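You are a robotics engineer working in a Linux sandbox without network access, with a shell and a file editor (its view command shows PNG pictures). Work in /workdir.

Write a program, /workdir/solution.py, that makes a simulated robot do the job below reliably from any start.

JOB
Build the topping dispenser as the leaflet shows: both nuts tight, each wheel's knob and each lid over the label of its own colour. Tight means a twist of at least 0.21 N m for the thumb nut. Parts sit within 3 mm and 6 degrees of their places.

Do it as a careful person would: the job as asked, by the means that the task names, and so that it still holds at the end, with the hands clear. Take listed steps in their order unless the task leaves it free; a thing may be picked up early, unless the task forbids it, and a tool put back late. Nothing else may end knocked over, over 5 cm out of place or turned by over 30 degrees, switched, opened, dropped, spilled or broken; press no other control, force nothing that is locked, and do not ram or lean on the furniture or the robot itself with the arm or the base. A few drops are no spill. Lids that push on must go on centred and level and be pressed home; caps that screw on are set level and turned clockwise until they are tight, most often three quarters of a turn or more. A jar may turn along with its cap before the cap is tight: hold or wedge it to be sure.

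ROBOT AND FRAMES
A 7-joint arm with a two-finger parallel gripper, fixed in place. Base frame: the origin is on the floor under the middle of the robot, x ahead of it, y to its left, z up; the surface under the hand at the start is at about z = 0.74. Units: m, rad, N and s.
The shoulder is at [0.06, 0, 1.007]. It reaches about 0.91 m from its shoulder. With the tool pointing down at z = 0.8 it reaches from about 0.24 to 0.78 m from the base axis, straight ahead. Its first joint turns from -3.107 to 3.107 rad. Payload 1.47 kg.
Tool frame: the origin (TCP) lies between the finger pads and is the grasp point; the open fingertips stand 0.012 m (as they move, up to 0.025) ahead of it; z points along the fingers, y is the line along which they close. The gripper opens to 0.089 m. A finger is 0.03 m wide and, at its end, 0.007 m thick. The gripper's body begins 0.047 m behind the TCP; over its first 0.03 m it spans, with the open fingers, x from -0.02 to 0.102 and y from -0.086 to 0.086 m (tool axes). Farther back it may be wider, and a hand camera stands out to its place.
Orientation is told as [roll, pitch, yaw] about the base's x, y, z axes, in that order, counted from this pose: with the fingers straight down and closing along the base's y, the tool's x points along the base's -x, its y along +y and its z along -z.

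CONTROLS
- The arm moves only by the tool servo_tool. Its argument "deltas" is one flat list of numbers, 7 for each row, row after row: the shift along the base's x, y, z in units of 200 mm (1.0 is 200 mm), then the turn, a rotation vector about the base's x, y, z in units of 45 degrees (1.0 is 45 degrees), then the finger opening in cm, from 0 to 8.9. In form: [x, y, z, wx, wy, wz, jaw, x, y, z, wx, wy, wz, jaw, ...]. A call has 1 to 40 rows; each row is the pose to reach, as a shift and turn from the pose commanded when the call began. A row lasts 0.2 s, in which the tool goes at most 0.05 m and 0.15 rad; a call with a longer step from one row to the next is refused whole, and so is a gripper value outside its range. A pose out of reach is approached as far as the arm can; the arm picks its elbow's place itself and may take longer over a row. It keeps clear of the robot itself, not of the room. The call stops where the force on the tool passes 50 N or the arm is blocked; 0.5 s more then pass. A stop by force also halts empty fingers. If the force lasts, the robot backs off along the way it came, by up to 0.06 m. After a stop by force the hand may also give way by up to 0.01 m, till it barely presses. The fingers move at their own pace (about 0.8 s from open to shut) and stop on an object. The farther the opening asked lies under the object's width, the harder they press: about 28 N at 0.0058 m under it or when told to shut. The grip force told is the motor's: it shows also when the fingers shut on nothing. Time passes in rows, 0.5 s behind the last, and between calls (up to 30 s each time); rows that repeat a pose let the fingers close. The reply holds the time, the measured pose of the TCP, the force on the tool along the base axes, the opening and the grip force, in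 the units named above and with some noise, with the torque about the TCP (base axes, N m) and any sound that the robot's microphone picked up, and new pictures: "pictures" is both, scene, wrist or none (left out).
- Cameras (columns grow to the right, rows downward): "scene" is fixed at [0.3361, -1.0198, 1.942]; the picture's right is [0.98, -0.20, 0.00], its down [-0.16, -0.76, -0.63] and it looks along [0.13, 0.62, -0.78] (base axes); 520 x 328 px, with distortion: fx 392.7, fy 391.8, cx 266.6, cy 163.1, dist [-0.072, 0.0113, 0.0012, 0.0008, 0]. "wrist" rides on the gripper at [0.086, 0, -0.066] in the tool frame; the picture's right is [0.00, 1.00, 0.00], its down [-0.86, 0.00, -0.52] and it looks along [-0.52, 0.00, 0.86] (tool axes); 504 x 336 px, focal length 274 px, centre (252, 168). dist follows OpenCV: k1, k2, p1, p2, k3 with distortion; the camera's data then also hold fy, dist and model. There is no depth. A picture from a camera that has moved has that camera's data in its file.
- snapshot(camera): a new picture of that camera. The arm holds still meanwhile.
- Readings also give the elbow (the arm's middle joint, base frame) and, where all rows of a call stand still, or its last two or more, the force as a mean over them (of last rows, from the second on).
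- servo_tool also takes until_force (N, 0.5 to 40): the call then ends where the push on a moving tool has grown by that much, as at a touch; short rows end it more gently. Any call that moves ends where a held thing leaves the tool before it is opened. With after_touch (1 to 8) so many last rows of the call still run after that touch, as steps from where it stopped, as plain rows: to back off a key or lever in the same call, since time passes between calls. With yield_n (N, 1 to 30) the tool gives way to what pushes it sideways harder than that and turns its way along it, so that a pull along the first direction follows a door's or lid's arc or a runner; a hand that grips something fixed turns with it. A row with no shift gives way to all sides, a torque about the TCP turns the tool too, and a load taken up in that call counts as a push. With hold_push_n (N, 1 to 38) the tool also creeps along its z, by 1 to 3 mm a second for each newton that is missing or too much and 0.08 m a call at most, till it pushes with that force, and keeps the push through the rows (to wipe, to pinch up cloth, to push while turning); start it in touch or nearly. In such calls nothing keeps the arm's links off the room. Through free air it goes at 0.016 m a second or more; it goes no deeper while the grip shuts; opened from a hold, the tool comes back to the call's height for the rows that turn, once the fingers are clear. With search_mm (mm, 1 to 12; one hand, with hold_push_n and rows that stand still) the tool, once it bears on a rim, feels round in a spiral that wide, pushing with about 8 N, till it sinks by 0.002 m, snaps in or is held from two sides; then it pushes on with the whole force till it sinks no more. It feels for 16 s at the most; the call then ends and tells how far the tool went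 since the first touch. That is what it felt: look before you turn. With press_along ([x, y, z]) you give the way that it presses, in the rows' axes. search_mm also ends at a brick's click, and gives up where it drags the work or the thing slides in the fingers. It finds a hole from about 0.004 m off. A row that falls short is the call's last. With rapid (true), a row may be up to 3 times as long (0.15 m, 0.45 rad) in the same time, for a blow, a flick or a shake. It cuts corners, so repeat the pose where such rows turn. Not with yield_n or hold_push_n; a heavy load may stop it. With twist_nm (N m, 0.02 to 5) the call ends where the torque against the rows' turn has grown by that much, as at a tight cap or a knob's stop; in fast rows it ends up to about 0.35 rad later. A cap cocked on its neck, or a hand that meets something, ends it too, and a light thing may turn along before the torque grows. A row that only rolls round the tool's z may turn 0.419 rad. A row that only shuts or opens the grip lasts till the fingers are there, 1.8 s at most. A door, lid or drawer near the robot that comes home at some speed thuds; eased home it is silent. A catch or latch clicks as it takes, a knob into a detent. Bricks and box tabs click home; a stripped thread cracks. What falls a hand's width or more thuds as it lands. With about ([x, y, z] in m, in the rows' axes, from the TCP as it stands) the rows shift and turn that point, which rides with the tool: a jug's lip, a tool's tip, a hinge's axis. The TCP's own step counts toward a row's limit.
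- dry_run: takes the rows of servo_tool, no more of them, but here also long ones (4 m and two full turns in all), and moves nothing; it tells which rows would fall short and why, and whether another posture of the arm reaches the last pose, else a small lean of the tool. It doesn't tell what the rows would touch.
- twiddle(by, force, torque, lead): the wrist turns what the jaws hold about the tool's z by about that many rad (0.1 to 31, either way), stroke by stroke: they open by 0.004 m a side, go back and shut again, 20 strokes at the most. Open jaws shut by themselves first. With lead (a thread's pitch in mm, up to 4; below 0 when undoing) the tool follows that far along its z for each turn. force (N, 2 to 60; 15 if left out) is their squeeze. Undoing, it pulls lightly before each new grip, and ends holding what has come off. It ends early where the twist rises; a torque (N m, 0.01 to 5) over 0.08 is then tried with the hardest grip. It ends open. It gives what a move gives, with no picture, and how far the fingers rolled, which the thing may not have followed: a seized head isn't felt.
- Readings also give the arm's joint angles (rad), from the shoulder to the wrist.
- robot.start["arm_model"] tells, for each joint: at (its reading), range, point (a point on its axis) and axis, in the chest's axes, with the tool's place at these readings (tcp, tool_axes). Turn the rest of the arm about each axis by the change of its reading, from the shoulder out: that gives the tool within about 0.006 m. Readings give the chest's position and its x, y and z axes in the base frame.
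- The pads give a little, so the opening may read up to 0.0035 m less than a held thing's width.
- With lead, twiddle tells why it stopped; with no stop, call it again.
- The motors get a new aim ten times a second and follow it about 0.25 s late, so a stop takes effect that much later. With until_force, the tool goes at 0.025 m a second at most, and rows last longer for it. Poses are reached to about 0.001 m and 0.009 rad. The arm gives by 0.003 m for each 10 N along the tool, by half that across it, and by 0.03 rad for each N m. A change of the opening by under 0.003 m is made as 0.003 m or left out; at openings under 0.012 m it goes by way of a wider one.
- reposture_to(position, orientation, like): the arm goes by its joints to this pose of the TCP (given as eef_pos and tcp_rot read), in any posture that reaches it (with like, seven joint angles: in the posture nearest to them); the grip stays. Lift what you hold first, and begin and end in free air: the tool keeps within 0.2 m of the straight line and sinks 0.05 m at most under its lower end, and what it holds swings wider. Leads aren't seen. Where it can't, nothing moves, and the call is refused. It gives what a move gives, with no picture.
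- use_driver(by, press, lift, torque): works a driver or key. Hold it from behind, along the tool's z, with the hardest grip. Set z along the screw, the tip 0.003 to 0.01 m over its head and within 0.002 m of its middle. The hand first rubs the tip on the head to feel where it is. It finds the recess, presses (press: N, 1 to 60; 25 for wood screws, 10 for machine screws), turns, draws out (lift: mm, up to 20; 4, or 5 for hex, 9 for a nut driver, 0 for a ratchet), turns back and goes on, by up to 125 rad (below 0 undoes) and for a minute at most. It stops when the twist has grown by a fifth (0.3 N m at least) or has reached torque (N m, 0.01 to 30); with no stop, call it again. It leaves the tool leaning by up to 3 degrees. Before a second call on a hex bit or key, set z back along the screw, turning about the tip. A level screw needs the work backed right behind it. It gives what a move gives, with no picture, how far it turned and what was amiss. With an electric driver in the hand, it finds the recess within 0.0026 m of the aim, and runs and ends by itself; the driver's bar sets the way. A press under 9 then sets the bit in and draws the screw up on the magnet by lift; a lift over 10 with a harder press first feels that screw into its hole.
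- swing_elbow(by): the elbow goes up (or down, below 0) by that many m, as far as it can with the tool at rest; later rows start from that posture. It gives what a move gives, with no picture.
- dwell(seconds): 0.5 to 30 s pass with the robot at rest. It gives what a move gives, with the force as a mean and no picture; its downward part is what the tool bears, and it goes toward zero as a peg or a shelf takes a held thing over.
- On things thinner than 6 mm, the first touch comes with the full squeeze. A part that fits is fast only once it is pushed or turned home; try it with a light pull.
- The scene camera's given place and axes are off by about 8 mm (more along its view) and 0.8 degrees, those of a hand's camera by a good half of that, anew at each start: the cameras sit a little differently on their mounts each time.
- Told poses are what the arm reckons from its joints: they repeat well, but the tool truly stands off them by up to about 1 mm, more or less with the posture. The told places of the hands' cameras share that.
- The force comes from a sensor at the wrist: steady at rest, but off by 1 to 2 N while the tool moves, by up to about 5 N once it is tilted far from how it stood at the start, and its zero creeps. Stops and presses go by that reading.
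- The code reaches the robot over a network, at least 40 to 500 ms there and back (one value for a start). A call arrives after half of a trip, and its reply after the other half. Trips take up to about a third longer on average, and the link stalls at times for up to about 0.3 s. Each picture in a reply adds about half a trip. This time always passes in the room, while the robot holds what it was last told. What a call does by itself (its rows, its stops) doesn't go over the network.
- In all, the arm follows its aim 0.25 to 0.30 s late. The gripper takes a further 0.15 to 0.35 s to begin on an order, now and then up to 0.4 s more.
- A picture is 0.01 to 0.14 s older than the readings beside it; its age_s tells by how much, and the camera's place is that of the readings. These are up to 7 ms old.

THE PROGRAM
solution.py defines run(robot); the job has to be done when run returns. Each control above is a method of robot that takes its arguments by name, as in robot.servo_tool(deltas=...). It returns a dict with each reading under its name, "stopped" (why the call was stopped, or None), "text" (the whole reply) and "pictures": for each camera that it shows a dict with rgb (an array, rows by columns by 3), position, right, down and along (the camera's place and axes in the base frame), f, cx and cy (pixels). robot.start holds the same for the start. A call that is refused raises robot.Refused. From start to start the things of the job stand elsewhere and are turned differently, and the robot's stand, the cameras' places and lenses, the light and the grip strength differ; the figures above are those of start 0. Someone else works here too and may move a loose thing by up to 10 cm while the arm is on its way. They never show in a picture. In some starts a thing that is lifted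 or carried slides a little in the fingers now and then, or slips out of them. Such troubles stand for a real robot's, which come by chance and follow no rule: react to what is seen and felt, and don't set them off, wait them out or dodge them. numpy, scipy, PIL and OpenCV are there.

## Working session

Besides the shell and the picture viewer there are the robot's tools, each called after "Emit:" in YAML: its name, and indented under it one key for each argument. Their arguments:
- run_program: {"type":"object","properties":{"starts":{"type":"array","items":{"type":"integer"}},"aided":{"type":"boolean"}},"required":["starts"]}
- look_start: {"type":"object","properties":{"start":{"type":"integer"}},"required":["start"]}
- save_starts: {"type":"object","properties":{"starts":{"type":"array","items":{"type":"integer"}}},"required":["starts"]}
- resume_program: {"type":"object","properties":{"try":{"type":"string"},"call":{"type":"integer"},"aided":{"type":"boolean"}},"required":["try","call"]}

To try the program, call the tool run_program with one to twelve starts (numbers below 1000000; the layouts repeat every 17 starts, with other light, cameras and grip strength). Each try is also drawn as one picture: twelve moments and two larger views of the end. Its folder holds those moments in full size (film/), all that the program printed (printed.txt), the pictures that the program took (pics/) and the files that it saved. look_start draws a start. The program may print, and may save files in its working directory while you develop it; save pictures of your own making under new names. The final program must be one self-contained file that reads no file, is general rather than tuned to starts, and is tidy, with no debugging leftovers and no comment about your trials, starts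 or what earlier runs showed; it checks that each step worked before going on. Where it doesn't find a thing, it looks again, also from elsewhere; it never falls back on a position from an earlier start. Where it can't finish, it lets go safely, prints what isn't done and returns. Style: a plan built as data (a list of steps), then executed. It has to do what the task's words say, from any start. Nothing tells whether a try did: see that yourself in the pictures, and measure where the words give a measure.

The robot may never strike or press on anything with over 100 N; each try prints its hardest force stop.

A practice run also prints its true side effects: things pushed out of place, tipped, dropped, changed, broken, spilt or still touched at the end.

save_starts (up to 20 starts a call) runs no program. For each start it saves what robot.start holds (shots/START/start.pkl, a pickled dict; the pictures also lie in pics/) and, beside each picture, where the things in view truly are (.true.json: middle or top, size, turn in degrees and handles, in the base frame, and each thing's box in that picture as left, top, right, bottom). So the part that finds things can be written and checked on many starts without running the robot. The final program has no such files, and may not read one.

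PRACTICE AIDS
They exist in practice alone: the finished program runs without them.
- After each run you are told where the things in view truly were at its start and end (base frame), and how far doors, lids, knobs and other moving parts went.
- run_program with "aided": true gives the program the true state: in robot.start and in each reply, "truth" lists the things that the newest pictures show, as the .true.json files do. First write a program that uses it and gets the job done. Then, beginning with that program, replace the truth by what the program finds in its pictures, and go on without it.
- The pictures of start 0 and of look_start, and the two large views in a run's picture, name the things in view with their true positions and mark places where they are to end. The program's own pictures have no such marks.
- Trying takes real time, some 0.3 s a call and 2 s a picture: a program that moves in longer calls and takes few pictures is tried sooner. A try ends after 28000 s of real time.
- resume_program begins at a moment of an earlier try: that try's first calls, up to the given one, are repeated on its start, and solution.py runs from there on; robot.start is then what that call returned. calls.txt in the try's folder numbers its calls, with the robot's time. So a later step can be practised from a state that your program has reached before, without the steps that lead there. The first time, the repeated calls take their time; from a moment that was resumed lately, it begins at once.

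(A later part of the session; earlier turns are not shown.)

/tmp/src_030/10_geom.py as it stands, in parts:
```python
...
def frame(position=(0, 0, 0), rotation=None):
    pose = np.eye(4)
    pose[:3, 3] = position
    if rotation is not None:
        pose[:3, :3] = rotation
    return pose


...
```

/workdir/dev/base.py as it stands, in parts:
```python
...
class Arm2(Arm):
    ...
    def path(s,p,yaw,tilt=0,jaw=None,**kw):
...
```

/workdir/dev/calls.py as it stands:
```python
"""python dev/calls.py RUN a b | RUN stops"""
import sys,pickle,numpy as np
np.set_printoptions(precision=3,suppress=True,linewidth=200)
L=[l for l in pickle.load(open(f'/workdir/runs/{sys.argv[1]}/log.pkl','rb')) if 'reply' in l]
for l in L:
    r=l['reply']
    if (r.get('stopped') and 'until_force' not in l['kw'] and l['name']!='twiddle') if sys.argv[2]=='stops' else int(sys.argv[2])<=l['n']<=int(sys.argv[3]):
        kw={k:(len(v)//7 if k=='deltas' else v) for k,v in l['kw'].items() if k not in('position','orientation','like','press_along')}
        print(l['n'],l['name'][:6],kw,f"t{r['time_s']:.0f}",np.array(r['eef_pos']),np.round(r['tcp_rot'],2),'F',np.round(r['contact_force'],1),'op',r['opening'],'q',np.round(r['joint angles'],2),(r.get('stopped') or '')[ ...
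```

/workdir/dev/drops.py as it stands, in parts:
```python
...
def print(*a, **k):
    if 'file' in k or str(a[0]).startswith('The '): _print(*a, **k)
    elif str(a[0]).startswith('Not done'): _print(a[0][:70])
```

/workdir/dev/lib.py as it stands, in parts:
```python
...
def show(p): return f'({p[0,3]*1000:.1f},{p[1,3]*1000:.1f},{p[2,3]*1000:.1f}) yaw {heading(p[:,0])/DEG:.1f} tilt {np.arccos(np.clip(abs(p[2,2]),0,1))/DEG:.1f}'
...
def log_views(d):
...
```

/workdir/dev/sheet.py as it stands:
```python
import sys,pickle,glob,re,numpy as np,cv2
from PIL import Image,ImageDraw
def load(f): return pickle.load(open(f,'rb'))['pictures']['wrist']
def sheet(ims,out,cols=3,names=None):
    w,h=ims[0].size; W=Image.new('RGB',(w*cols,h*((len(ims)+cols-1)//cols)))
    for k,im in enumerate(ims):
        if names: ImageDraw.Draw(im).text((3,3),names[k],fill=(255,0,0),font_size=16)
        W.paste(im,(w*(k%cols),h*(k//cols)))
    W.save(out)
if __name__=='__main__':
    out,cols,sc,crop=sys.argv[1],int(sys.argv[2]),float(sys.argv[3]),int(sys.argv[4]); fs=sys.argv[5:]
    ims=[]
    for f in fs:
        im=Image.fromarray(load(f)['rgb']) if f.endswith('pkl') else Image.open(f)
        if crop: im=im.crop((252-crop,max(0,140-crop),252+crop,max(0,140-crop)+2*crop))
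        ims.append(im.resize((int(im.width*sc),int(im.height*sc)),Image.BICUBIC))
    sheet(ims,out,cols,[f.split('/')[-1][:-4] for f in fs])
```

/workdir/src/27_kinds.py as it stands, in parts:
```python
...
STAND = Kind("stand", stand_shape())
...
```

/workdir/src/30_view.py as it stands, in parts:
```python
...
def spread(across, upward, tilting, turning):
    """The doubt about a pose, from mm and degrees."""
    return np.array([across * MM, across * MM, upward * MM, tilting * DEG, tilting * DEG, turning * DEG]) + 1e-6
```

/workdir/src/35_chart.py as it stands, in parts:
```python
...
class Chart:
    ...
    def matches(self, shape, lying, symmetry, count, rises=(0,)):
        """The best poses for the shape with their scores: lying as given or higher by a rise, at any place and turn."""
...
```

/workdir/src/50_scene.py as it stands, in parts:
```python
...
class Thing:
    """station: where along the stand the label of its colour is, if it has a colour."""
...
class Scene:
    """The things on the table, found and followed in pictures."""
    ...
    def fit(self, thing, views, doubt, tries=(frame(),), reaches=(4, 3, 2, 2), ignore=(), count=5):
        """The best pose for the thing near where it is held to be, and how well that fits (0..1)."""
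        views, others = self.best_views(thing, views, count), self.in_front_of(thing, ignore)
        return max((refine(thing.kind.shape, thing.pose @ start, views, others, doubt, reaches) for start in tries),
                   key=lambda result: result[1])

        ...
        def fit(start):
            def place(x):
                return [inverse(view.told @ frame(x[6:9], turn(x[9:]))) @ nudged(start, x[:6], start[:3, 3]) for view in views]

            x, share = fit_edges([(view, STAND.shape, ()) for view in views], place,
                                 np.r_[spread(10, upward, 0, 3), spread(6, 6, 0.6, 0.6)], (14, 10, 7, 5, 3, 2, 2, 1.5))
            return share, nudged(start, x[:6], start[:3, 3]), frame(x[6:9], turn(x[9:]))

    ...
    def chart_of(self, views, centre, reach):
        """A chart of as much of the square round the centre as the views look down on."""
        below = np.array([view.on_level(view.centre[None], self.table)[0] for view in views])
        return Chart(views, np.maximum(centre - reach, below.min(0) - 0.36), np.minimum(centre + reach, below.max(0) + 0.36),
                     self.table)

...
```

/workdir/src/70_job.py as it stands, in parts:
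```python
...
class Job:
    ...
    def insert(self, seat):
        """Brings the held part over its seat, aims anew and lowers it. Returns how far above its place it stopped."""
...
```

View /workdir/v/ends.png

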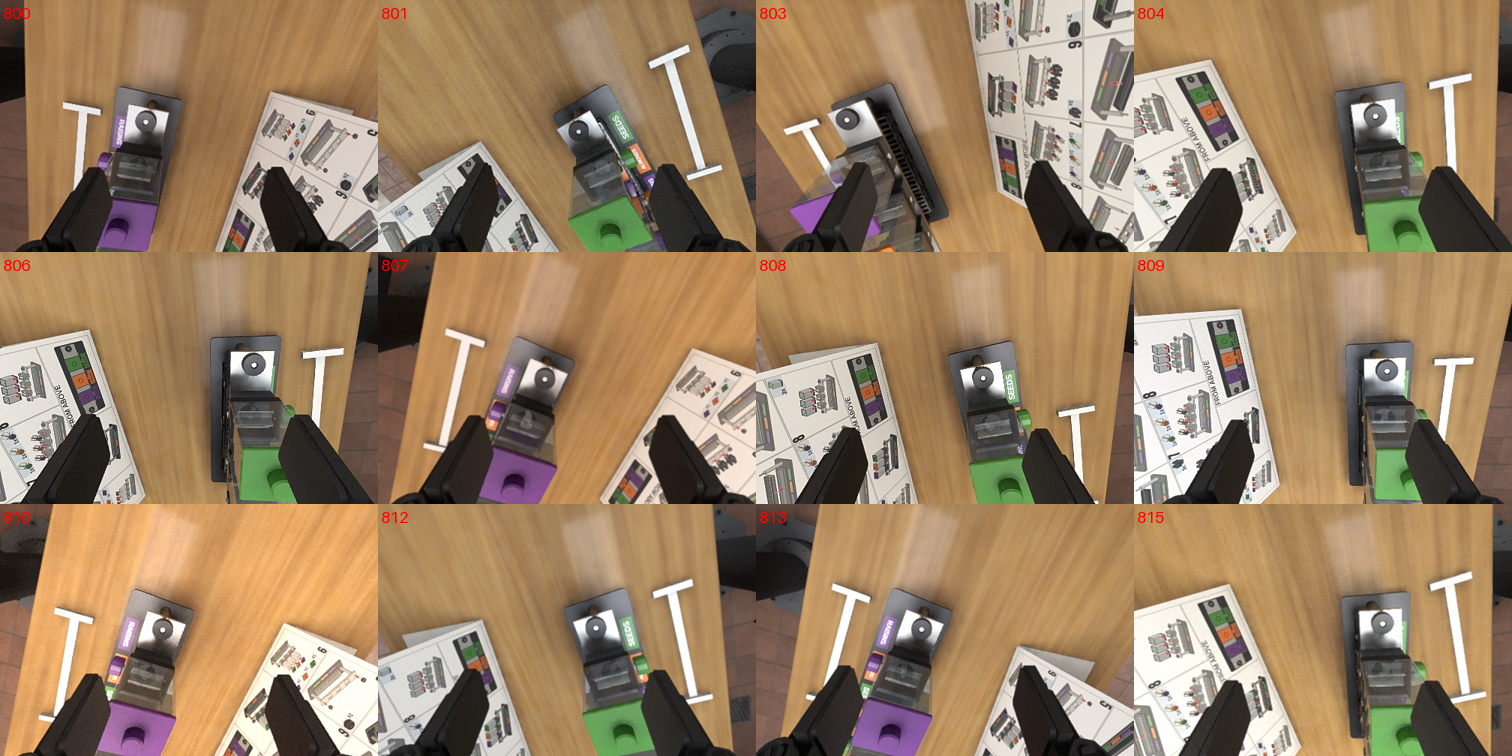

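```bash
cd /workdir && head -30 runs/034_start803/note.txt | cut -c1-200; python dev/calls.py 034_start803 0 52 | cut -c1-170; cat dev/pics.py; cat dev/trace.py | head -70
```

```text
[0]   straighten [-0.278, 0.017, -0.117, 1.969, 0.002, 1.155, 2.747]
[30] TROUBLE the stand is not to be seen
[30]  RECOVER None (309.3,-433.1,1050.1) yaw 30.9 tilt 12.5 0.0888
[30]   straighten [-0.602, 0.024, -0.548, 1.801, 0.236, 1.278, -1.745]
[66] cal 0.86 [-2.5  1.9 -8.4] [-0.5 -0.1  0.7] (448.1,-323.6,739.7) yaw -93.0 tilt 0.0
[68]   feel short 8.6 [ 0.4 -0.4 -8.6] [ 0.2 -0.  -0.3] contact_force: [0.1, 0.1, 0.5] | stopped in row 20: the force on the tool changed by as much as was asked; the commanded pose now lies on the ro
[69] felt [-0.  -0.   0.6] [0. 0. 0.]
[69] cal 0.86 [-2.4  2.3 -8.8] [-0.4 -0.1  0.7] (448.2,-323.6,740.3) yaw -93.0 tilt 0.0
[85]   straighten [-1.101, 0.637, -1.04, 1.248, 0.347, 1.433, 1.381]
[97] stock missing [] leaflet
[97] MOUNT crumb tray 0 t 225.8
[97]  pick crumb tray (396.5,-634.1,740.3) yaw 84.5 tilt 0.0 cost 1.1 w 0.058 polar [-1.063  0.697  0.769  0.604  0.     0.   ]
[101]   fit crumb tray [-1.  -0.2  0. ] [0.  0.  0.1] 0.82 | in stand (313.8,-35.4,0.0) yaw 177.6 tilt 0.0
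[102]   feel short -0.1 [ 0.3 -0.4  0.1] [-0.1 -0.2  0.2] contact_force: [-0.1, -0.1, 0.1]
[104]   picked 0.058 [-1.236, 1.038, 0.349, 0.937, -0.318, 1.211, 0.731]
[107]   grip crumb tray [0.1 0.2 0.5] [-0.1 -0.2  0. ] True
[107]   disp [ 0.2 -0.7  0. ] [-0. -0.  0.] 0.83
[109]   feel short 4.5 [ 0.1 -0.4 -4.5] [-0.1  0.2 -0.1] contact_force: [0.1, -0.1, -0.6] | stopped in row 5: the force on the tool changed by as much as was asked; the commanded pose now lies on the 
[109]   INSERTED crumb tray 0.5
[114]   disp [-0.2  0.3  0. ] [-0. -0. -0.] 0.83
[114]   CONFIRMED crumb tray [ 0.3 -0.   0.8] [   0.1   -0.7 -179.9]
[114] MOUNT grate 0 t 281.8
[114]  pick grate (479.6,-637.0,740.3) yaw 85.9 tilt 0.0 cost 2.1 w 0.051000000000000004 polar [-0.923  0.705  0.769  0.719 -0.    -0.   ]
[118]   fit grate [0.4 0.2 0. ] [-0. -0.  0.] 0.75 | in stand (311.0,47.8,0.0) yaw 178.9 tilt 0.0
[119]   feel short 0.0 [-0.3 -0.1 -0. ] [-0.2 -0.1 -0.1] contact_force: [0.0, 0.0, 0.1]
[121]   picked 0.0508 [-1.082, 1.091, 0.363, 0.845, -0.337, 1.258, 0.84]
[124]   grip grate [0.  0.3 0.7] [ 0.1 -0.   0.3] True
[124]   disp [-0.3 -0.4  0. ] [-0. -0. -0.] 0.86
[126]   feel short 0.8 [-0.2 -0.8 -0.8] [-0.1  0.1  0.3] contact_force: [-0.1, -0.6, 0.2] | stopped in row 4: the force on the tool changed by as much as was asked; the commanded pose now lies on the 
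[126]   INSERTED grate -3.2
0 start {} t0 [ 0.502 -0.183  0.985] [0. 0. 0.] F [0. 0. 0.] op 0.0888 q [-0.28  0.02 -0.12  1.97  0.    1.16  2.75] 
1 servo_ {'deltas': 4} t1 [ 0.501 -0.183  1.11 ] [0. 0. 0.] F [ 0.   0.3 -0.4] op 0.0888 q [-0.27  0.01 -0.12  1.62  0.    1.51  2.75] 
2 repost {} t2 [ 0.501 -0.183  1.11 ] [0.   0.   0.31] F [-0.1  0.  -0.1] op 0.0888 q [-0.27  0.01 -0.12  1.62  0.    1.51  2.44] 
3 servo_ {'deltas': 12} t6 [ 0.544 -0.129  1.05 ] [-0.07  0.21  1.29] F [-0.2  0.1  0.2] op 0.0888 q [-0.16  0.03 -0.01  1.8  -0.23  1.28  1.74] 
4 servo_ {'deltas': 1, 'pictures': 'wrist'} t6 [ 0.543 -0.129  1.05 ] [-0.07  0.21  1.29] F [-0.2  0.2  0.3] op 0.0888 q [-0.16  0.03 -0.01  1.8  -0.22  1.28  1.74] 
5 servo_ {'deltas': 6} t9 [ 0.442 -0.322  1.05 ] [-0.07  0.2   0.86] F [-0.3  0.   0.3] op 0.0888 q [-0.38  0.02 -0.23  1.8  -0.22  1.28  1.73] 
6 servo_ {'deltas': 1, 'pictures': 'wrist'} t10 [ 0.443 -0.321  1.05 ] [-0.07  0.2   0.86] F [-0.1  0.1  0.2] op 0.0888 q [-0.37  0.02 -0.23  1.8  -0.22  1.28  1.73] 
7 servo_ {'deltas': 11} t13 [0.552 0.087 1.049] [-0.07  0.21  1.73] F [ 0.1  0.  -0.5] op 0.0888 q [ 0.08  0.02  0.19  1.8  -0.23  1.28  1.74] 
8 servo_ {'deltas': 1, 'pictures': 'wrist'} t14 [0.552 0.087 1.05 ] [-0.07  0.21  1.73] F [-0.2  0.2  0. ] op 0.0888 q [ 0.08  0.02  0.19  1.8  -0.23  1.28  1.74] 
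9 servo_ {'deltas': 17} t18 [ 0.271 -0.453  1.049] [-0.07  0.21  0.42] F [-0.5  0.4  0. ] op 0.0888 q [-0.57  0.02 -0.48  1.8  -0.21  1.27  1.72] 
10 servo_ {'deltas': 1, 'pictures': 'wrist'} t19 [ 0.271 -0.454  1.05 ] [-0.08  0.21  0.42] F [0.1 0.3 0. ] op 0.0888 q [-0.57  0.02 -0.47  1.8  -0.22  1.27  1.73] 
11 servo_ {'deltas': 22} t24 [0.47  0.286 1.05 ] [-0.07  0.22  2.16] F [-0.1  0.2 -0.1] op 0.0888 q [ 0.33  0.02  0.39  1.8  -0.24  1.28  1.75] 
12 servo_ {'deltas': 1, 'pictures': 'wrist'} t25 [0.469 0.287 1.05 ] [-0.07  0.21  2.16] F [0.  0.1 0.2] op 0.0888 q [ 0.33  0.02  0.39  1.8  -0.24  1.28  1.75] 
13 servo_ {'deltas': 28} t32 [ 0.061 -0.5    1.05 ] [-0.07  0.2  -0.01] F [ 0.3  0.3 -0.1] op 0.0888 q [-0.77  0.03 -0.72  1.8  -0.2   1.27  1.71] 
14 servo_ {'deltas': 1, 'pictures': 'wrist'} t32 [ 0.06 -0.5   1.05] [-0.07  0.2  -0.01] F [0.  0.2 0.1] op 0.0888 q [-0.77  0.03 -0.72  1.8  -0.2   1.27  1.71] 
15 servo_ {'deltas': 33} t40 [0.31  0.433 1.05 ] [-0.07  0.21  2.6 ] F [ 0.1  0.1 -0.2] op 0.0888 q [ 0.57  0.03  0.58  1.8  -0.25  1.28  1.75] 
16 servo_ {'deltas': 1, 'pictures': 'wrist'} t41 [0.31  0.433 1.05 ] [-0.07  0.21  2.6 ] F [0.  0.4 0.1] op 0.0888 q [ 0.57  0.03  0.58  1.8  -0.24  1.28  1.75] 
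17 servo_ {'deltas': 20} t46 [0.543 0.129 1.05 ] [ 0.07  0.21 -1.29] F [0.3 0.7 0.1] op 0.0888 q [ 0.05  0.02  0.12  1.8   0.22  1.28 -1.73] 
18 servo_ {'deltas': 1, 'pictures': 'wrist'} t47 [0.542 0.129 1.05 ] [ 0.07  0.21 -1.29] F [-0.1  0.4  0.2] op 0.0888 q [ 0.05  0.02  0.12  1.8   0.22  1.28 -1.73] 
19 servo_ {'deltas': 6} t49 [0.443 0.321 1.05 ] [ 0.07  0.2  -0.86] F [0.3 0.  0. ] op 0.0888 q [ 0.28  0.02  0.33  1.8   0.21  1.28 -1.72] 
20 servo_ {'deltas': 1, 'pictures': 'wrist'} t50 [0.443 0.321 1.05 ] [ 0.07  0.21 -0.86] F [ 0.   0.  -0.1] op 0.0888 q [ 0.27  0.02  0.33  1.8   0.21  1.28 -1.72] 
21 servo_ {'deltas': 11} t53 [ 0.552 -0.087  1.05 ] [ 0.07  0.22 -1.73] F [-0.3  0.6  0.3] op 0.0888 q [-0.17  0.03 -0.11  1.8   0.24  1.28 -1.75] 
22 servo_ {'deltas': 1, 'pictures': 'wrist'} t54 [ 0.552 -0.087  1.05 ] [ 0.07  0.22 -1.72] F [0.  0.2 0. ] op 0.0888 q [-0.17  0.03 -0.11  1.8   0.23  1.28 -1.75] 
23 servo_ {'deltas': 17} t58 [0.27  0.453 1.05 ] [ 0.07  0.21 -0.42] F [-0.2  0.4  0.2] op 0.0888 q [ 0.5   0.02  0.55  1.8   0.21  1.27 -1.72] 
24 servo_ {'deltas': 1, 'pictures': 'wrist'} t59 [0.271 0.453 1.05 ] [ 0.07  0.21 -0.43] F [0.  0.2 0. ] op 0.0888 q [ 0.5   0.03  0.55  1.8   0.21  1.27 -1.72] 
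25 servo_ {'deltas': 22} t64 [ 0.469 -0.287  1.05 ] [ 0.07  0.21 -2.17] F [-0.1  0.1 -0.1] op 0.0888 q [-0.39  0.03 -0.33  1.8   0.24  1.28 -1.74] 
26 servo_ {'deltas': 1, 'pictures': 'wrist'} t65 [ 0.469 -0.287  1.05 ] [ 0.07  0.21 -2.16] F [ 0.3  0.3 -0.1] op 0.0888 q [-0.39  0.02 -0.33  1.8   0.23  1.28 -1.74] 
27 servo_ {'deltas': 28} t72 [0.06 0.5  1.05] [0.07 0.21 0.01] F [-0.1  0.   0. ] op 0.0888 q [ 0.73  0.03  0.76  1.8   0.2   1.27 -1.71] 
28 servo_ {'deltas': 1, 'pictures': 'wrist'} t72 [0.061 0.5   1.05 ] [0.07 0.21 0.01] F [ 0.1  0.1 -0.1] op 0.0888 q [ 0.72  0.03  0.76  1.8   0.2   1.27 -1.71] 
29 servo_ {'deltas': 33} t80 [ 0.309 -0.433  1.05 ] [ 0.07  0.21 -2.6 ] F [ 0.  -0.1 -0.4] op 0.0888 q [-0.6   0.02 -0.55  1.8   0.24  1.28 -1.75] 
30 servo_ {'deltas': 1, 'pictures': 'wrist'} t81 [ 0.309 -0.433  1.05 ] [ 0.07  0.21 -2.6 ] F [-0.2 -0.2  0.1] op 0.0888 q [-0.6   0.02 -0.55  1.8   0.24  1.28 -1.74] 
31 servo_ {'deltas': 2} t83 [ 0.309 -0.433  1.109] [ 0.07  0.21 -2.6 ] F [ 0.2  0.2 -0.1] op 0.0888 q [-0.61  0.04 -0.55  1.62  0.23  1.44 -1.72] 
32 repost {} t84 [ 0.309 -0.434  1.11 ] [-0.   -0.   -2.61] F [-0.5  0.   0.2] op 0.0888 q [-0.98  0.09 -0.08  1.52  0.    1.53 -1.58] 
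33 servo_ {'deltas': 20} t89 [0.543 0.131 1.05 ] [ 0.07  0.21 -1.29] F [-0.1  0.3 -0.1] op 0.0888 q [-0.29  0.02  0.46  1.8   0.22  1.27 -1.73] 
34 servo_ {'deltas': 1, 'pictures': 'wrist'} t90 [0.543 0.13  1.05 ] [ 0.07  0.21 -1.29] F [-0.1  0.1 -0.1] op 0.0888 q [-0.29  0.02  0.46  1.8   0.22  1.27 -1.73] 
35 servo_ {'deltas': 6} t92 [0.443 0.321 1.05 ] [ 0.07  0.21 -0.87] F [-0.1  0.1 -0.1] op 0.0888 q [-0.05  0.02  0.66  1.81  0.21  1.27 -1.71] 
36 servo_ {'deltas': 1, 'pictures': 'wrist'} t92 [0.442 0.321 1.05 ] [ 0.07  0.21 -0.86] F [0.1 0.  0.2] op 0.0888 q [-0.05  0.03  0.66  1.8   0.21  1.27 -1.72] 
37 servo_ {'deltas': 11} t96 [ 0.553 -0.086  1.05 ] [ 0.07  0.21 -1.73] F [0.  0.4 0.1] op 0.0888 q [-0.45  0.03  0.18  1.8   0.22  1.28 -1.73] 
38 servo_ {'deltas': 1, 'pictures': 'wrist'} t96 [ 0.552 -0.087  1.05 ] [ 0.07  0.21 -1.73] F [-0.1  0.2 -0.2] op 0.0888 q [-0.45  0.02  0.18  1.8   0.22  1.28 -1.73] 
39 servo_ {'deltas': 17} t101 [0.271 0.453 1.05 ] [ 0.07  0.22 -0.42] F [-0.4  0.1  0.1] op 0.0888 q [ 0.26  0.03  0.79  1.8   0.21  1.27 -1.72] 
40 servo_ {'deltas': 1, 'pictures': 'wrist'} t102 [0.271 0.453 1.05 ] [ 0.07  0.21 -0.42] F [-0.1  0.1 -0.1] op 0.0888 q [ 0.26  0.03  0.79  1.8   0.21  1.27 -1.72] 
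41 servo_ {'deltas': 22} t107 [ 0.47  -0.287  1.05 ] [ 0.07  0.21 -2.17] F [ 0.1 -0.2  0.1] op 0.0888 q [-0.57  0.02 -0.13  1.8   0.23  1.28 -1.74] 
42 servo_ {'deltas': 1, 'pictures': 'wrist'} t108 [ 0.47  -0.287  1.05 ] [ 0.07  0.21 -2.17] F [-0.2 -0.3  0. ] op 0.0888 q [-0.57  0.02 -0.13  1.8   0.23  1.28 -1.74] 
43 servo_ {'deltas': 28} t115 [0.06  0.5   1.049] [0.07 0.21 0.01] F [ 0.4  0.  -0.1] op 0.0888 q [ 0.58  0.03  0.91  1.81  0.2   1.27 -1.71] 
44 servo_ {'deltas': 1, 'pictures': 'wrist'} t116 [0.06 0.5  1.05] [0.08 0.21 0.01] F [-0.2  0.1  0. ] op 0.0888 q [ 0.58  0.03  0.9   1.81  0.2   1.27 -1.72] 
45 servo_ {'deltas': 33} t123 [ 0.31  -0.433  1.05 ] [ 0.07  0.21 -2.6 ] F [ 0.3  0.  -0.1] op 0.0888 q [-0.7   0.03 -0.45  1.8   0.24  1.28 -1.74] 
46 servo_ {'deltas': 1, 'pictures': 'wrist'} t124 [ 0.31  -0.433  1.05 ] [ 0.07  0.21 -2.6 ] F [-0.2 -0.2  0.1] op 0.0888 q [-0.7   0.02 -0.45  1.8   0.24  1.28 -1.74] 
47 servo_ {'deltas': 20} t129 [ 0.543 -0.13   1.049] [-0.07  0.21  1.29] F [-0.1 -0.2  0.1] op 0.0888 q [-0.17  0.03  0.    1.8  -0.22  1.28  1.74] 
48 servo_ {'deltas': 1, 'pictures': 'wrist'} t130 [ 0.543 -0.13   1.05 ] [-0.07  0.21  1.29] F [-0.3 -0.1  0.2] op 0.0888 q [-0.17  0.03  0.    1.79 -0.22  1.28  1.73] 
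49 servo_ {'deltas': 6} t132 [ 0.443 -0.321  1.05 ] [-0.07  0.21  0.86] F [0.3 0.3 0.2] op 0.0888 q [-0.39  0.02 -0.22  1.8  -0.22  1.28  1.73] 
50 servo_ {'deltas': 1, 'pictures': 'wrist'} t133 [ 0.443 -0.321  1.05 ] [-0.07  0.21  0.86] F [0. 0. 0.] op 0.0888 q [-0.39  0.02 -0.22  1.8  -0.22  1.28  1.73] 
51 servo_ {'deltas': 11} t137 [0.552 0.085 1.05 ] [-0.07  0.21  1.73] F [-0.1 -0.1  0. ] op 0.0888 q [ 0.07  0.02  0.2   1.8  -0.23  1.27  1.74] 
52 servo_ {'deltas': 1, 'pictures': 'wrist'} t138 [0.552 0.087 1.05 ] [-0.07  0.21  1.73] F [ 0.1 -0.1  0.1] op 0.0888 q [ 0.07  0.02  0.21  1.8  -0.23  1.28  1.74] 
import sys; sys.path.insert(0,'/workdir/dev')
from lib import *
d=sys.argv[1]; ns=[int(a) for a in sys.argv[3:]]
L,eye,V=log_views(d)
ims=[]
for v in V:
    if v.n in ns:
        im=cv2.resize(v.rgb,None,fx=1,fy=1,interpolation=cv2.INTER_CUBIC); cv2.putText(im,str(v.n),(5,25),0,.8,(255,255,0),2); ims.append(im)
while len(ims)%2: ims.append(ims[0]*0)
Image.fromarray(np.vstack([np.hstack(ims[i:i+2]) for i in range(0,len(ims),2)])).save(sys.argv[2])


# ---- dev tracing
import functools
NOTE = open('note.txt', 'w')
def note(*a):
    print(f'[{REC.n}]', *a, file=NOTE, flush=True)
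def delta(a, b):
    d = inverse(a) @ b
    return f'{np.round(d[:3,3]*1000,1)} {np.round(turn_vector(d)/DEG,1)}'
def hook(cls, name, after=None, before=None):
    if not hasattr(cls, name): return
    f = getattr(cls, name)
    @functools.wraps(f)
    def g(self, *a, **k):
        st = before(self, *a, **k) if before else None
        r = f(self, *a, **k)
        if after: after(self, r, st, *a, **k)
        return r
    setattr(cls, name, g)
    for i, p in enumerate(PLAN):
        if p[1] is f: PLAN[i] = (p[0], g, *p[2:])
def extra(reply):
    skip = ('time_s', 'eef_pos', 'tcp_rot', 'joint angles', 'elbow', 'chest', 'gripper_force', 'joints allow', 'torque', 'opening')
    return ' | '.join(l for l in reply['text'].split('\n') if not l.startswith(skip))
KINDS = {k.name: k for k in PARTS + (STAND,LEAFLET,REST)}
SHAPES = {id(k.shape): n for n, k in KINDS.items()}
_init = Trouble.__init__
def _t(self, *a): _init(self, *a); note('TROUBLE', *a)
Trouble.__init__ = _t
hook(View, '__init__', lambda s, r, st, *a: setattr(s, 'n', REC.n))
def rec_fit(view, things, tag): LOG.append(dict(name='fit', n=view.n, dt=0, tag=tag, error=view.eye.error, items=[(t.kind.name, p) for t, p in things]))
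def _fit(s, r, st, thing, views, *a, **k):
    if len(views) <= 2 and len(a) < 2:
        note('  fit', thing.kind.name, delta(thing.pose, r[0]), round(r[1], 2), '| in stand', show(inverse(s.stand.pose) @ r[0]) if s.stand else '')
        rec_fit(views[-1], [(thing, r[0])], 'fit')
hook(Scene, 'fit', _fit)
hook(Scene, 'calibrate', lambda s, r, st, v, *a: note('cal', round(r, 2), delta(frame(), v[0].eye.error), show(s.stand.pose)))
hook(Scene, 'take_stock', lambda s, r, st, *v: note('stock missing', [k.name for k in s.missing()], 'leaflet' * any(t.kind is LEAFLET for t in s.things)))
hook(Job, 'check_grip', lambda s, r, st, v: (note('  grip', s.held.kind.name, delta(frame(), s.in_hand @ inverse(st)), bool(r)), rec_fit(v, [(s.held, s.held.pose)], 'grip')), lambda s, v: s.in_hand)
hook(Scene, 'follow_dispenser', lambda s, r, st, v: (note('  disp', delta(st, s.stand.pose), round(r, 2)), rec_fit(v[0], [(t, t.pose) for t in s.built()], 'disp')), lambda s, v: s.stand.pose)
hook(Job, 'pick', lambda s, r, st, t, g: note('  picked', s.arm.opening, s.arm.reply['joint angles']), lambda s, t, g: note(' pick', t.kind.name, show(t.pose), 'cost', round(g.cost, 2), 'w', g.width, 'polar', s.arm.polar(t.pose @ g.tool)))
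hook(Job, 'rearrange', None, lambda s, sh: note(' PARK' if sh.grasp else ' PUSH', sh.thing.kind.name, show(sh.thing.pose), 'to', show(sh.places[0])))
def save_state(s):
    sc = s.scene
    LOG.append(dict(name='state', n=REC.n, dt=0, mount=s.arm.eye.mount, error=s.arm.eye.error, things=[(t.kind.name, t.pose, t.station, t.mounted) for t in sc.things],
                    attrs={k: getattr(sc, k) for k in ('table', 'grey', 'wood', 'labels')}, bare=np.packbits(sc.bare), area=np.packbits(sc.area), chart=(sc.chart.low, sc.chart.size), jaw=s.arm.jaw))
    save_log()
for _n in ('mount', 'screw_on'): hook(Job, _n, None, lambda s, seat: (note('MOUNT', seat.kind.name, seat.x, 't', s.arm.reply['time_s']), save_state(s)))
hook(Arm, 'feel_to', lambda s, r, st, g, f, *a, **k: note('  feel short', round(r * 1000, 1), delta(g, s.pose), extra(s.reply)))
hook(Arm, 'press', lambda s, r, st, *a, **k: note('  push', a[:1], k, delta(st, s.pose), extra(s.reply)), lambda s, *a, **k: s.pose)
KNOWN = {'time_s', 'eef_pos', 'tcp_rot', 'contact_force', 'torque', 'opening', 'gripper_force', 'joint angles', 'elbow', 'chest position', 'chest axes', 'stopped', 'text', 'pictures', 'truth', 'mean force', "joints allow a turn about the tool's z of", 'arm_model', 'stops so far', 'hardest press of base, trunk or arm so far'}
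hook(Arm, 'note', lambda s, r, st, reply: (LOG[-1]['name'] == 'twiddle' or any(k not in KNOWN and not k.startswith('stopped in') for k in reply)) and note('  !!', LOG[-1]['name'], reply['time_s'], reply['eef_pos'], extra(reply)))
hook(Job, 'insert', lambda s, r, st, seat: note('  INSERTED', seat.kind.name, round(r * 1000, 1)))
hook(Job, 'recover', None, lambda s: (note(' RECOVER', s.held and s.held.kind.name, show(s.arm.pose), s.arm.opening), save_log()))
hook(Job, 'search', None, lambda s, p: (note(' SEARCH', p), s.scene.chart and save_state(s)))
hook(Scene, 'review', lambda s, r, st, v: note('  review gone', [(t.kind.name, show(t.pose)) for t in st if t not in s.things], 'new', [(t.kind.name, show(t.pose)) for t in s.things if t not in st], 'missing', [k.name for k in s.missing()]), lambda s, v: list(s.things))
def say(G): return ' | '.join(f'{m:.2f} {np.round(t.middle*1000)} t{tilt(t.pose)/DEG:.0f}' for m, t in G)
hook(Scene, 'weigh', lambda s, r, st, g, v: g and note('  weigh', g[0].kind.name, len(g), say(r[:2])))
hook(Job, 'examine', lambda s, r, st, *a: r and note('  FOUND', s.scene.things[-1].kind.name, s.scene.things[-1].station, say([(0, s.scene.things[-1])])))
hook(Job, 'straighten_up', None, lambda s, *a: note('  straighten', s.arm.reply['joint angles']))
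hook(Job, 'confirm', lambda s, r, st, seat, t: note('  CONFIRMED', seat.kind.name, delta(seat.pose(s.scene.stand), t.pose)))
hook(Job, 'inspect', lambda s, r, st: note('INSPECTED t', s.arm.reply['time_s']), lambda s: save_state(s))
hook(Job, 'felt', lambda s, r, st, t: note('felt', delta(t.pose, r)))
hook(Job, 'put_down', lambda s, r, st, p: note('  lowered', show(st.pose)), lambda s, p: s.held)
hook(Job, 'find_rest', lambda s, r, st: note('REST', s.rest_sites, [show(t.pose) for t in s.scene.things if t.kind is REST]))
```

```bash
cd /workdir && python dev/pics.py 034_start803 v/a.png 6 10 26 30; cat dev/lib.py | head -40; cat src/35_chart.py; python dev/calls.py 034_start803 53 58 | cut -c1-120
```

```text
import sys,glob,pickle,time,json,re
sys.path.insert(0,'/workdir/dev')
for _f in sorted(glob.glob('/workdir/src/*.py')): exec(compile(open(_f).read(),_f,'exec'))
from PIL import Image
from sheet import sheet
from truth import truth
np.set_printoptions(precision=3,suppress=True,linewidth=200)
def draw(v,items,sc=3,crop=True,others=()):
    im=cv2.resize(v.rgb,None,fx=sc,fy=sc,interpolation=cv2.INTER_CUBIC); pts=[]
    for shape,pose in items:
        t=Trace(v,shape,inverse(v.pose)@pose,others,2)
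        if not len(t.pixels): continue
        off,cl=t.nearest_edges(1.2)
        for p,o,c in zip(t.pixels,off,cl):
            q=((p+.5)*sc-.5); cv2.circle(im,tuple((q*16).astype(int)),18,(0,255,0) if abs(o)<.8 and c>.3 else (255,0,0),-1,cv2.LINE_AA,4)
        pts.append(t.pixels)
    im=Image.fromarray(im)
    if crop and pts:
        P=np.vstack(pts); c=(P.min(0)+P.max(0))/2*sc; h=max(np.ptp(P,axis=0))*sc*.62
        im=im.crop((c[0]-h,c[1]-h,c[0]+h,c[1]+h))
    return im.resize((400,400),Image.BICUBIC) if crop else im
def show(p): return f'({p[0,3]*1000:.1f},{p[1,3]*1000:.1f},{p[2,3]*1000:.1f}) yaw {heading(p[:,0])/DEG:.1f} tilt {np.arccos(np.clip(abs(p[2,2]),0,1))/DEG:.1f}'
def load_log(d):
    L=pickle.load(open(f'/workdir/runs/{d}/log.pkl','rb'))
    for l in L:
        for p in l.get('reply',{}).get('pictures',{}).values(): p['rgb']=cv2.imdecode(p['rgb'],1)
    return L
def log_views(d):
    L=load_log(d); s=L[0]['reply']
    tool=frame(s['eef_pos'],Rotation.from_euler('xyz',s['tcp_rot']).as_matrix()@FINGERS_DOWN)
    eye=Eye(inverse(tool)@camera_pose(s['pictures']['wrist'])); op=s['opening']; V=[]
    for l in L[1:]:
        if 'reply' not in l: continue
        op=l['reply'].get('opening',op)
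        if 'wrist' in l['reply']['pictures']:
            v=View(l['reply']['pictures']['wrist'],eye,op); v.n=l['n']; v.truth=l['reply'].get('truth'); V.append(v)
    return L,eye,V
def plot(scene,size=480,extra=()):
    c=scene.chart; im=np.dstack([scene.bare*60+170]*3).astype(np.uint8); im=cv2.resize(im,None,fx=2,fy=2)
    for t in list(scene.things)+list(extra):
# ---------------------------------------------------------------- searching pictures for shapes

class Chart:
    """A patch of the table from above. Edges of several views agree on the level where they truly lie.

    Edges in the known things are left out.
    """
    CELL = 2.5 * MM
    WAYS, NEUTRAL = 8, 127

    def __init__(self, views, low, high, table, known=()):
        self.views, self.low, self.table, self.known = views, np.array(low[:2]), table, known
        self.size = np.ceil((np.array(high[:2]) - self.low) / self.CELL).astype(int)
        self.layers = {}

    def places(self, cells):
        return self.low + np.asarray(cells) * self.CELL

    def cells(self, points):
        return np.clip(np.round((points[..., :2] - self.low) / self.CELL), 0, self.size - 1).astype(np.int32)

    def hull(self, points):
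        blank = np.zeros(self.size[::-1], np.uint8)
        return cv2.fillConvexPoly(blank, cv2.convexHull(self.cells(points)), 1) > 0

    def warp(self, view, picture, height):
        corners = np.float32([(0, 0), (1, 0), (0, 1)])
        origin, right, down = carry(inverse(view.pose), np.c_[self.places(corners), [self.table + height] * 3])
        lens = np.array([[view.f, 0, view.centre[0]], [0, view.f, view.centre[1]], [0, 0, 1]])
        return cv2.warpPerspective(picture, lens @ np.c_[right - origin, down - origin, origin], tuple(self.size),
                                   flags=cv2.INTER_LINEAR | cv2.WARP_INVERSE_MAP)

    def bare(self, wood):
        """A map of the cells where some view shows the table's own colour."""
        bare = np.zeros(self.size[::-1], bool)
        for view in self.views:
            ratio = np.log((cv2.blur(view.rgb, (3, 3)) + 5.0) / (wood + 5))
            alike = (np.ptp(ratio, axis=2) < 0.25) & (np.abs(ratio.mean(2)) < 0.35)
            bare |= self.warp(view, alike * view.trust, 0) > 0.3
        return ndimage.binary_closing(bare)

    def layer(self, height):
        """For each direction, a map of how well the views bear out an edge at this height, in bytes round NEUTRAL."""
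        if height not in self.layers:
            total = np.zeros((self.WAYS, *self.size[::-1]), np.float32)
            weight = np.full(self.size[::-1], 0.2, np.float32)
            for view in self.views:
                trust = self.warp(view, view.trust, height)
                x, y, w, h = cv2.boundingRect(np.uint8(trust > 0))
                if w and view.pose[2, 3] > self.table + height + 0.03:
                    total[:, y:y + h, x:x + w] += self.ridges(view, height, (x, y), (w, h)) * trust[y:y + h, x:x + w]
                    weight += trust
            for thing in self.known:
                if thing.points[:, 2].min() - 3 * MM < self.table + height < thing.points[:, 2].max() + 3 * MM:
                    rows, columns = np.nonzero(ndimage.binary_dilation(self.hull(thing.points), iterations=2))
                    points = np.c_[self.places(np.c_[columns, rows]), np.full(len(rows), self.table + height)]
                    total[:, rows, columns] *= thing.distance(points) > 3 * MM
            self.layers[height] = np.uint8(total * (self.NEUTRAL / weight) + (self.NEUTRAL + 0.5))
        return self.layers[height]

    def ridges(self, view, height, corner, size):
        pixels, tangents, clear = view.edges
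        ends = [view.on_level(pixels + k * tangents, self.table + height)[:, :2] for k in (-0.3, 0.3)]
        ways = heading((ends[1] - ends[0]).T) / np.pi * self.WAYS
        marks = np.zeros((self.WAYS, *size[::-1]), np.float32)
        for end, rounded in itertools.product(ends, (np.floor(ways), np.ceil(ways))):
            cells = np.round((end - self.low) / self.CELL).astype(int) - corner
            keep = ((cells >= 0) & (cells < size)).all(1)
            worth = clear * np.minimum(2 - 2 * np.abs(ways - rounded), 1)
            np.maximum.at(marks, (rounded[keep].astype(int) % self.WAYS, cells[keep, 1], cells[keep, 0]), worth[keep])
        lines = [np.minimum(2 * cv2.GaussianBlur(mark, (0, 0), 0.9), 1) for mark in marks]
        return np.array([line - cv2.blur(line, (11, 11)) for line in lines])

    def matches(self, shape, lying, symmetry, count, rises=(0,)):
        """The best poses for the shape with their scores: lying as given or higher by a rise, at any place and turn."""
        eye = carry(inverse(lying), 3 * UP)
        points, tangents, weights = shape.edge_spots(eye)
        seen = ~shape.hides(eye, points, 0.1 * MM) | ~shape.hides(eye, points + 0.6 * MM * unit(eye), 0.1 * MM)
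        points, tangents = carry(lying, points), tangents @ lying[:3, :3].T
        chosen = np.flatnonzero(seen & (np.abs(tangents[:, 2]) < 0.75) & (weights >= 0.5))
        chosen = chosen[np.linspace(0, len(chosen) - 1, min(len(chosen), 70)).astype(int)]
        points, ways, weights, found = points[chosen], heading(tangents[chosen].T), weights[chosen], []
        for rise in rises:
            best, best_yaw = self.scores(points + rise * UP, ways, weights, symmetry)
            rows, columns = np.nonzero((best == cv2.dilate(best, np.ones((7, 7)))) & (best > 0.05))
            order = np.argsort(-best[rows, columns])[:count]
            found += [(best[y, x], flat(*self.places((x, y)), self.table + rise, best_yaw[y, x]) @ lying)
                      for y, x in zip(rows[order], columns[order])]
        return found

    def scores(self, points, ways, weights, symmetry):
        """Maps of how well edges through the points are borne out round each cell at the best turn, and of that turn."""
        radius = np.linalg.norm(points[:, :2], axis=1).max() / self.CELL
        pad, shares = int(radius) + 2, (weights / np.cumsum(weights)).tolist()
        heights = np.round(points[:, 2] / (2 * MM) + 0.01).astype(int).tolist()
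        layers = {h: np.pad(self.layer(h * 2 * MM), ((0, 0), (pad, pad), (pad, pad)), constant_values=self.NEUTRAL)
                  for h in set(heights)}
        (wide, high), (score, best, best_yaw) = self.size.tolist(), np.zeros((3, *self.size[::-1]), np.float32)
        for yaw in np.linspace(0, 2 * np.pi / symmetry, int(np.ceil(np.pi * radius / symmetry)), endpoint=False):
            cells = np.round(carry(flat(yaw=yaw), points)[:, :2] / self.CELL).astype(int) + pad
            turned = np.round((ways + yaw) / np.pi * self.WAYS).astype(int) % self.WAYS
            for (x, y), way, h, share in zip(cells.tolist(), turned.tolist(), heights, shares):
                cv2.accumulateWeighted(layers[h][way, y:y + high, x:x + wide], score, share)
            best_yaw[score > best] = yaw
            best = np.maximum(best, score)
        return best / self.NEUTRAL - 1, best_yaw


53 servo_ {'deltas': 17} t143 [ 0.271 -0.453  1.05 ] [-0.07  0.21  0.42] F [ 0.  -0.1  0.2] op 0.0888 q [-0.58  0.03 -0.
54 servo_ {'deltas': 1, 'pictures': 'wrist'} t143 [ 0.271 -0.452  1.05 ] [-0.07  0.21  0.42] F [0.1 0.  0. ] op 0.0888 q
55 servo_ {'deltas': 10} t146 [ 0.488 -0.33   0.981] [ 0.    0.35 -0.17] F [0.1 0.3 0.6] op 0.0888 q [-0.33  0.55 -0.38 
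56 servo_ {'deltas': 1, 'pictures': 'wrist'} t147 [ 0.488 -0.33   0.98 ] [ 0.    0.35 -0.17] F [0.3 0.2 0. ] op 0.0888 q
57 servo_ {'deltas': 13} t150 [ 0.432 -0.337  0.985] [-0.   -0.    1.05] F [0.2 0.1 0.4] op 0.0888 q [-0.46  0.1  -0.29 
58 servo_ {'deltas': 1, 'pictures': 'wrist'} t151 [ 0.432 -0.337  0.985] [-0.   -0.    1.04] F [ 0.1 -0.1  0. ] op 0.088
```

View /workdir/v/a.png

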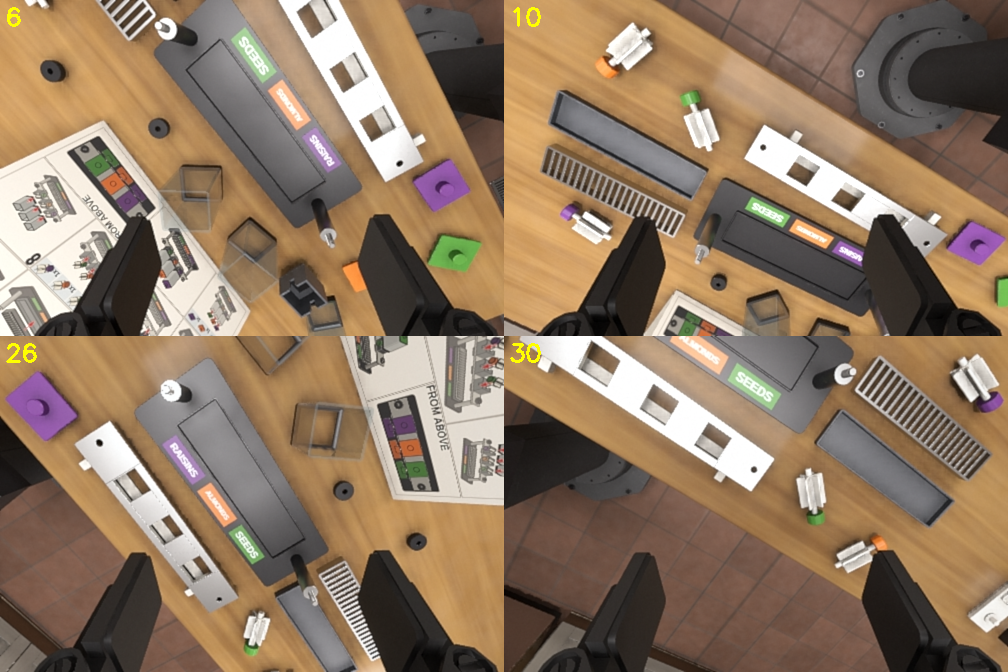

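```bash
cd /workdir && sed -n '/^def spread/,/^$/p' src/*.py; sed -n '/^def refine/,/^$/p' src/30_view.py; sed -n '/^class Eye/,/^class Trace/p' src/30_view.py | head -60; cat > /tmp/t.py <<'EOF'
import sys; sys.path.insert(0,'/workdir/dev')
from lib import *
L,eye,V=log_views('034_start803')
for v in V:
    if v.n not in (4,6,10,22,26,54): continue
    sc=Scene(); ch=sc.chart_of([v],v.pose[:3,3],.8)
    M=sorted(ch.matches(STAND.shape,STAND.laid[0],STAND.symmetry,7),key=lambda m:-m[0])
    for score,pose in M[:2]:
        t=Thing(STAND,pose)
        print(v.n,round(score,2),show(pose),[(lambda r:(round(r[1],2),round(r[0][2,3]*1000)))(sc.fit(t,[v],d,[frame()],re)) for d,re in ((spread(3,0,0,5),(5,4,3,2,2)),(spread(4,5,6,4),(5,4,3,2,2)),(spread(6,10,1,4),(5,4,3,2,2)))])
EOF
OMP_NUM_THREADS=1 python /tmp/t.py
```

```text
def spread(across, upward, tilting, turning):
    """The doubt about a pose, from mm and degrees."""
    return np.array([across * MM, across * MM, upward * MM, tilting * DEG, tilting * DEG, turning * DEG]) + 1e-6

def refine(shape, pose, views, others, doubt, reaches=(4, 3, 2, 2)):
    """The pose nearby at which the shape best meets the views, and the share of its edges that it meets there."""
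    pivot, backs = carry(pose, shape.middle), [inverse(view.pose) for view in views]
    if not views:
        return pose, 0.0
    step, share = fit_edges([(view, shape, others) for view in views], lambda x: backs @ nudged(pose, x, pivot), doubt, reaches)
    return nudged(pose, step, pivot), share

class Eye:
    """The hand camera: its told place on the tool, and how far it truly sits off that."""
    mount: np.ndarray
    error: np.ndarray = field(default_factory=frame)


@lru_cache(maxsize=8)
def gradients(view):
    """How each colour changes to the right and downward."""
    smooth = cv2.GaussianBlur(view.rgb.astype(np.float32), (0, 0), 0.6)
    return [cv2.Scharr(smooth, -1, dx, 1 - dx, scale=1 / 32) for dx in (1, 0)]


class View:
    """One picture of the hand camera."""

    def __init__(self, picture, eye, opening):
        self.eye, self.opening = eye, opening
        self.told = camera_pose(picture)
        self.f, self.centre = picture["f"], np.array([picture["cx"], picture["cy"]]) - 0.5
        self.rgb = np.ascontiguousarray(picture["rgb"])
        self.size = np.array(self.rgb.shape[1::-1])
        self.tool = self.told @ inverse(eye.mount)
        self.fingers = finger_shape(opening), self.tool

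    @property
    def pose(self):
        return self.told @ self.eye.error

    def pixels(self, points):
        """Where points given in the camera's frame show."""
        return points[..., :2] / np.maximum(points[..., 2:], 1e-3) * self.f + self.centre

    def project(self, points):
        return self.pixels(carry(inverse(self.pose), points))

    def rays(self, pixels):
        return np.c_[(pixels - self.centre) / self.f, np.ones(len(pixels))] @ self.pose[:3, :3].T

    def on_level(self, pixels, z):
        """Where the pixels' rays meet the level z; those that never do end far away."""
        rays = self.rays(pixels)
        return self.pose[:3, 3] + rays * ((z - self.pose[2, 3]) / np.minimum(rays[:, 2:], -1e-3))

    def inside(self, pixels, border=3):
        return ((pixels > border) & (pixels < self.size - 1 - border)).all(-1)

    def sees(self, points, others=()):
        """Which points of the base frame are in the picture and not behind the hand or the others."""
        seen = self.inside(self.project(points))
        for shape, pose in [self.fingers, *others]:
            back = inverse(pose)
            seen[seen] = ~shape.hides(carry(back, self.pose[:3, 3]), carry(back, points[seen]), shape.margin)
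        return seen

    def colours(self, points, others=()):
        columns, rows = np.round(self.project(points[self.sees(points, others)])).astype(int).T
        return self.rgb[rows, columns].astype(float)

    def sample(self, picture, points):
4 0.15 (775.6,-212.8,740.0) yaw 177.6 tilt 0.0 [(np.float64(0.32), 740), (np.float64(0.33), 739), (np.float64(0.32), 738)]
4 0.15 (828.1,-212.8,740.0) yaw 177.6 tilt 0.0 [(np.float64(0.3), 740), (np.float64(0.36), 741), (np.float64(0.31), 745)]
6 0.24 (446.8,-331.5,740.0) yaw 88.0 tilt 0.0 [(np.float64(0.44), 740), (np.float64(0.5), 745), (np.float64(0.49), 746)]
6 0.22 (446.8,-371.5,740.0) yaw 88.0 tilt 0.0 [(np.float64(0.44), 740), (np.float64(0.46), 739), (np.float64(0.45), 739)]
10 0.21 (164.7,-327.3,740.0) yaw 86.3 tilt 0.0 [(np.float64(0.36), 740), (np.float64(0.38), 738), (np.float64(0.37), 738)]
10 0.2 (242.2,-467.3,740.0) yaw -94.5 tilt 0.0 [(np.float64(0.34), 740), (np.float64(0.35), 740), (np.float64(0.34), 741)]
22 0.23 (460.3,-317.7,740.0) yaw 89.6 tilt 0.0 [(np.float64(0.46), 740), (np.float64(0.5), 740), (np.float64(0.47), 739)]
22 0.19 (460.3,-362.7,740.0) yaw 89.6 tilt 0.0 [(np.float64(0.38), 740), (np.float64(0.4), 740), (np.float64(0.39), 741)]
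26 0.24 (457.4,-327.1,740.0) yaw 88.0 tilt 0.0 [(np.float64(0.41), 740), (np.float64(0.48), 743), (np.float64(0.5), 747)]
26 0.23 (454.9,-372.1,740.0) yaw 88.0 tilt 0.0 [(np.float64(0.4), 740), (np.float64(0.43), 743), (np.float64(0.42), 736)]
54 0.22 (164.3,-326.3,740.0) yaw 86.3 tilt 0.0 [(np.float64(0.35), 740), (np.float64(0.37), 738), (np.float64(0.36), 738)]
54 0.2 (239.3,-498.8,740.0) yaw -96.1 tilt 0.0 [(np.float64(0.33), 740), (np.float64(0.36), 736), (np.float64(0.31), 736)]
```

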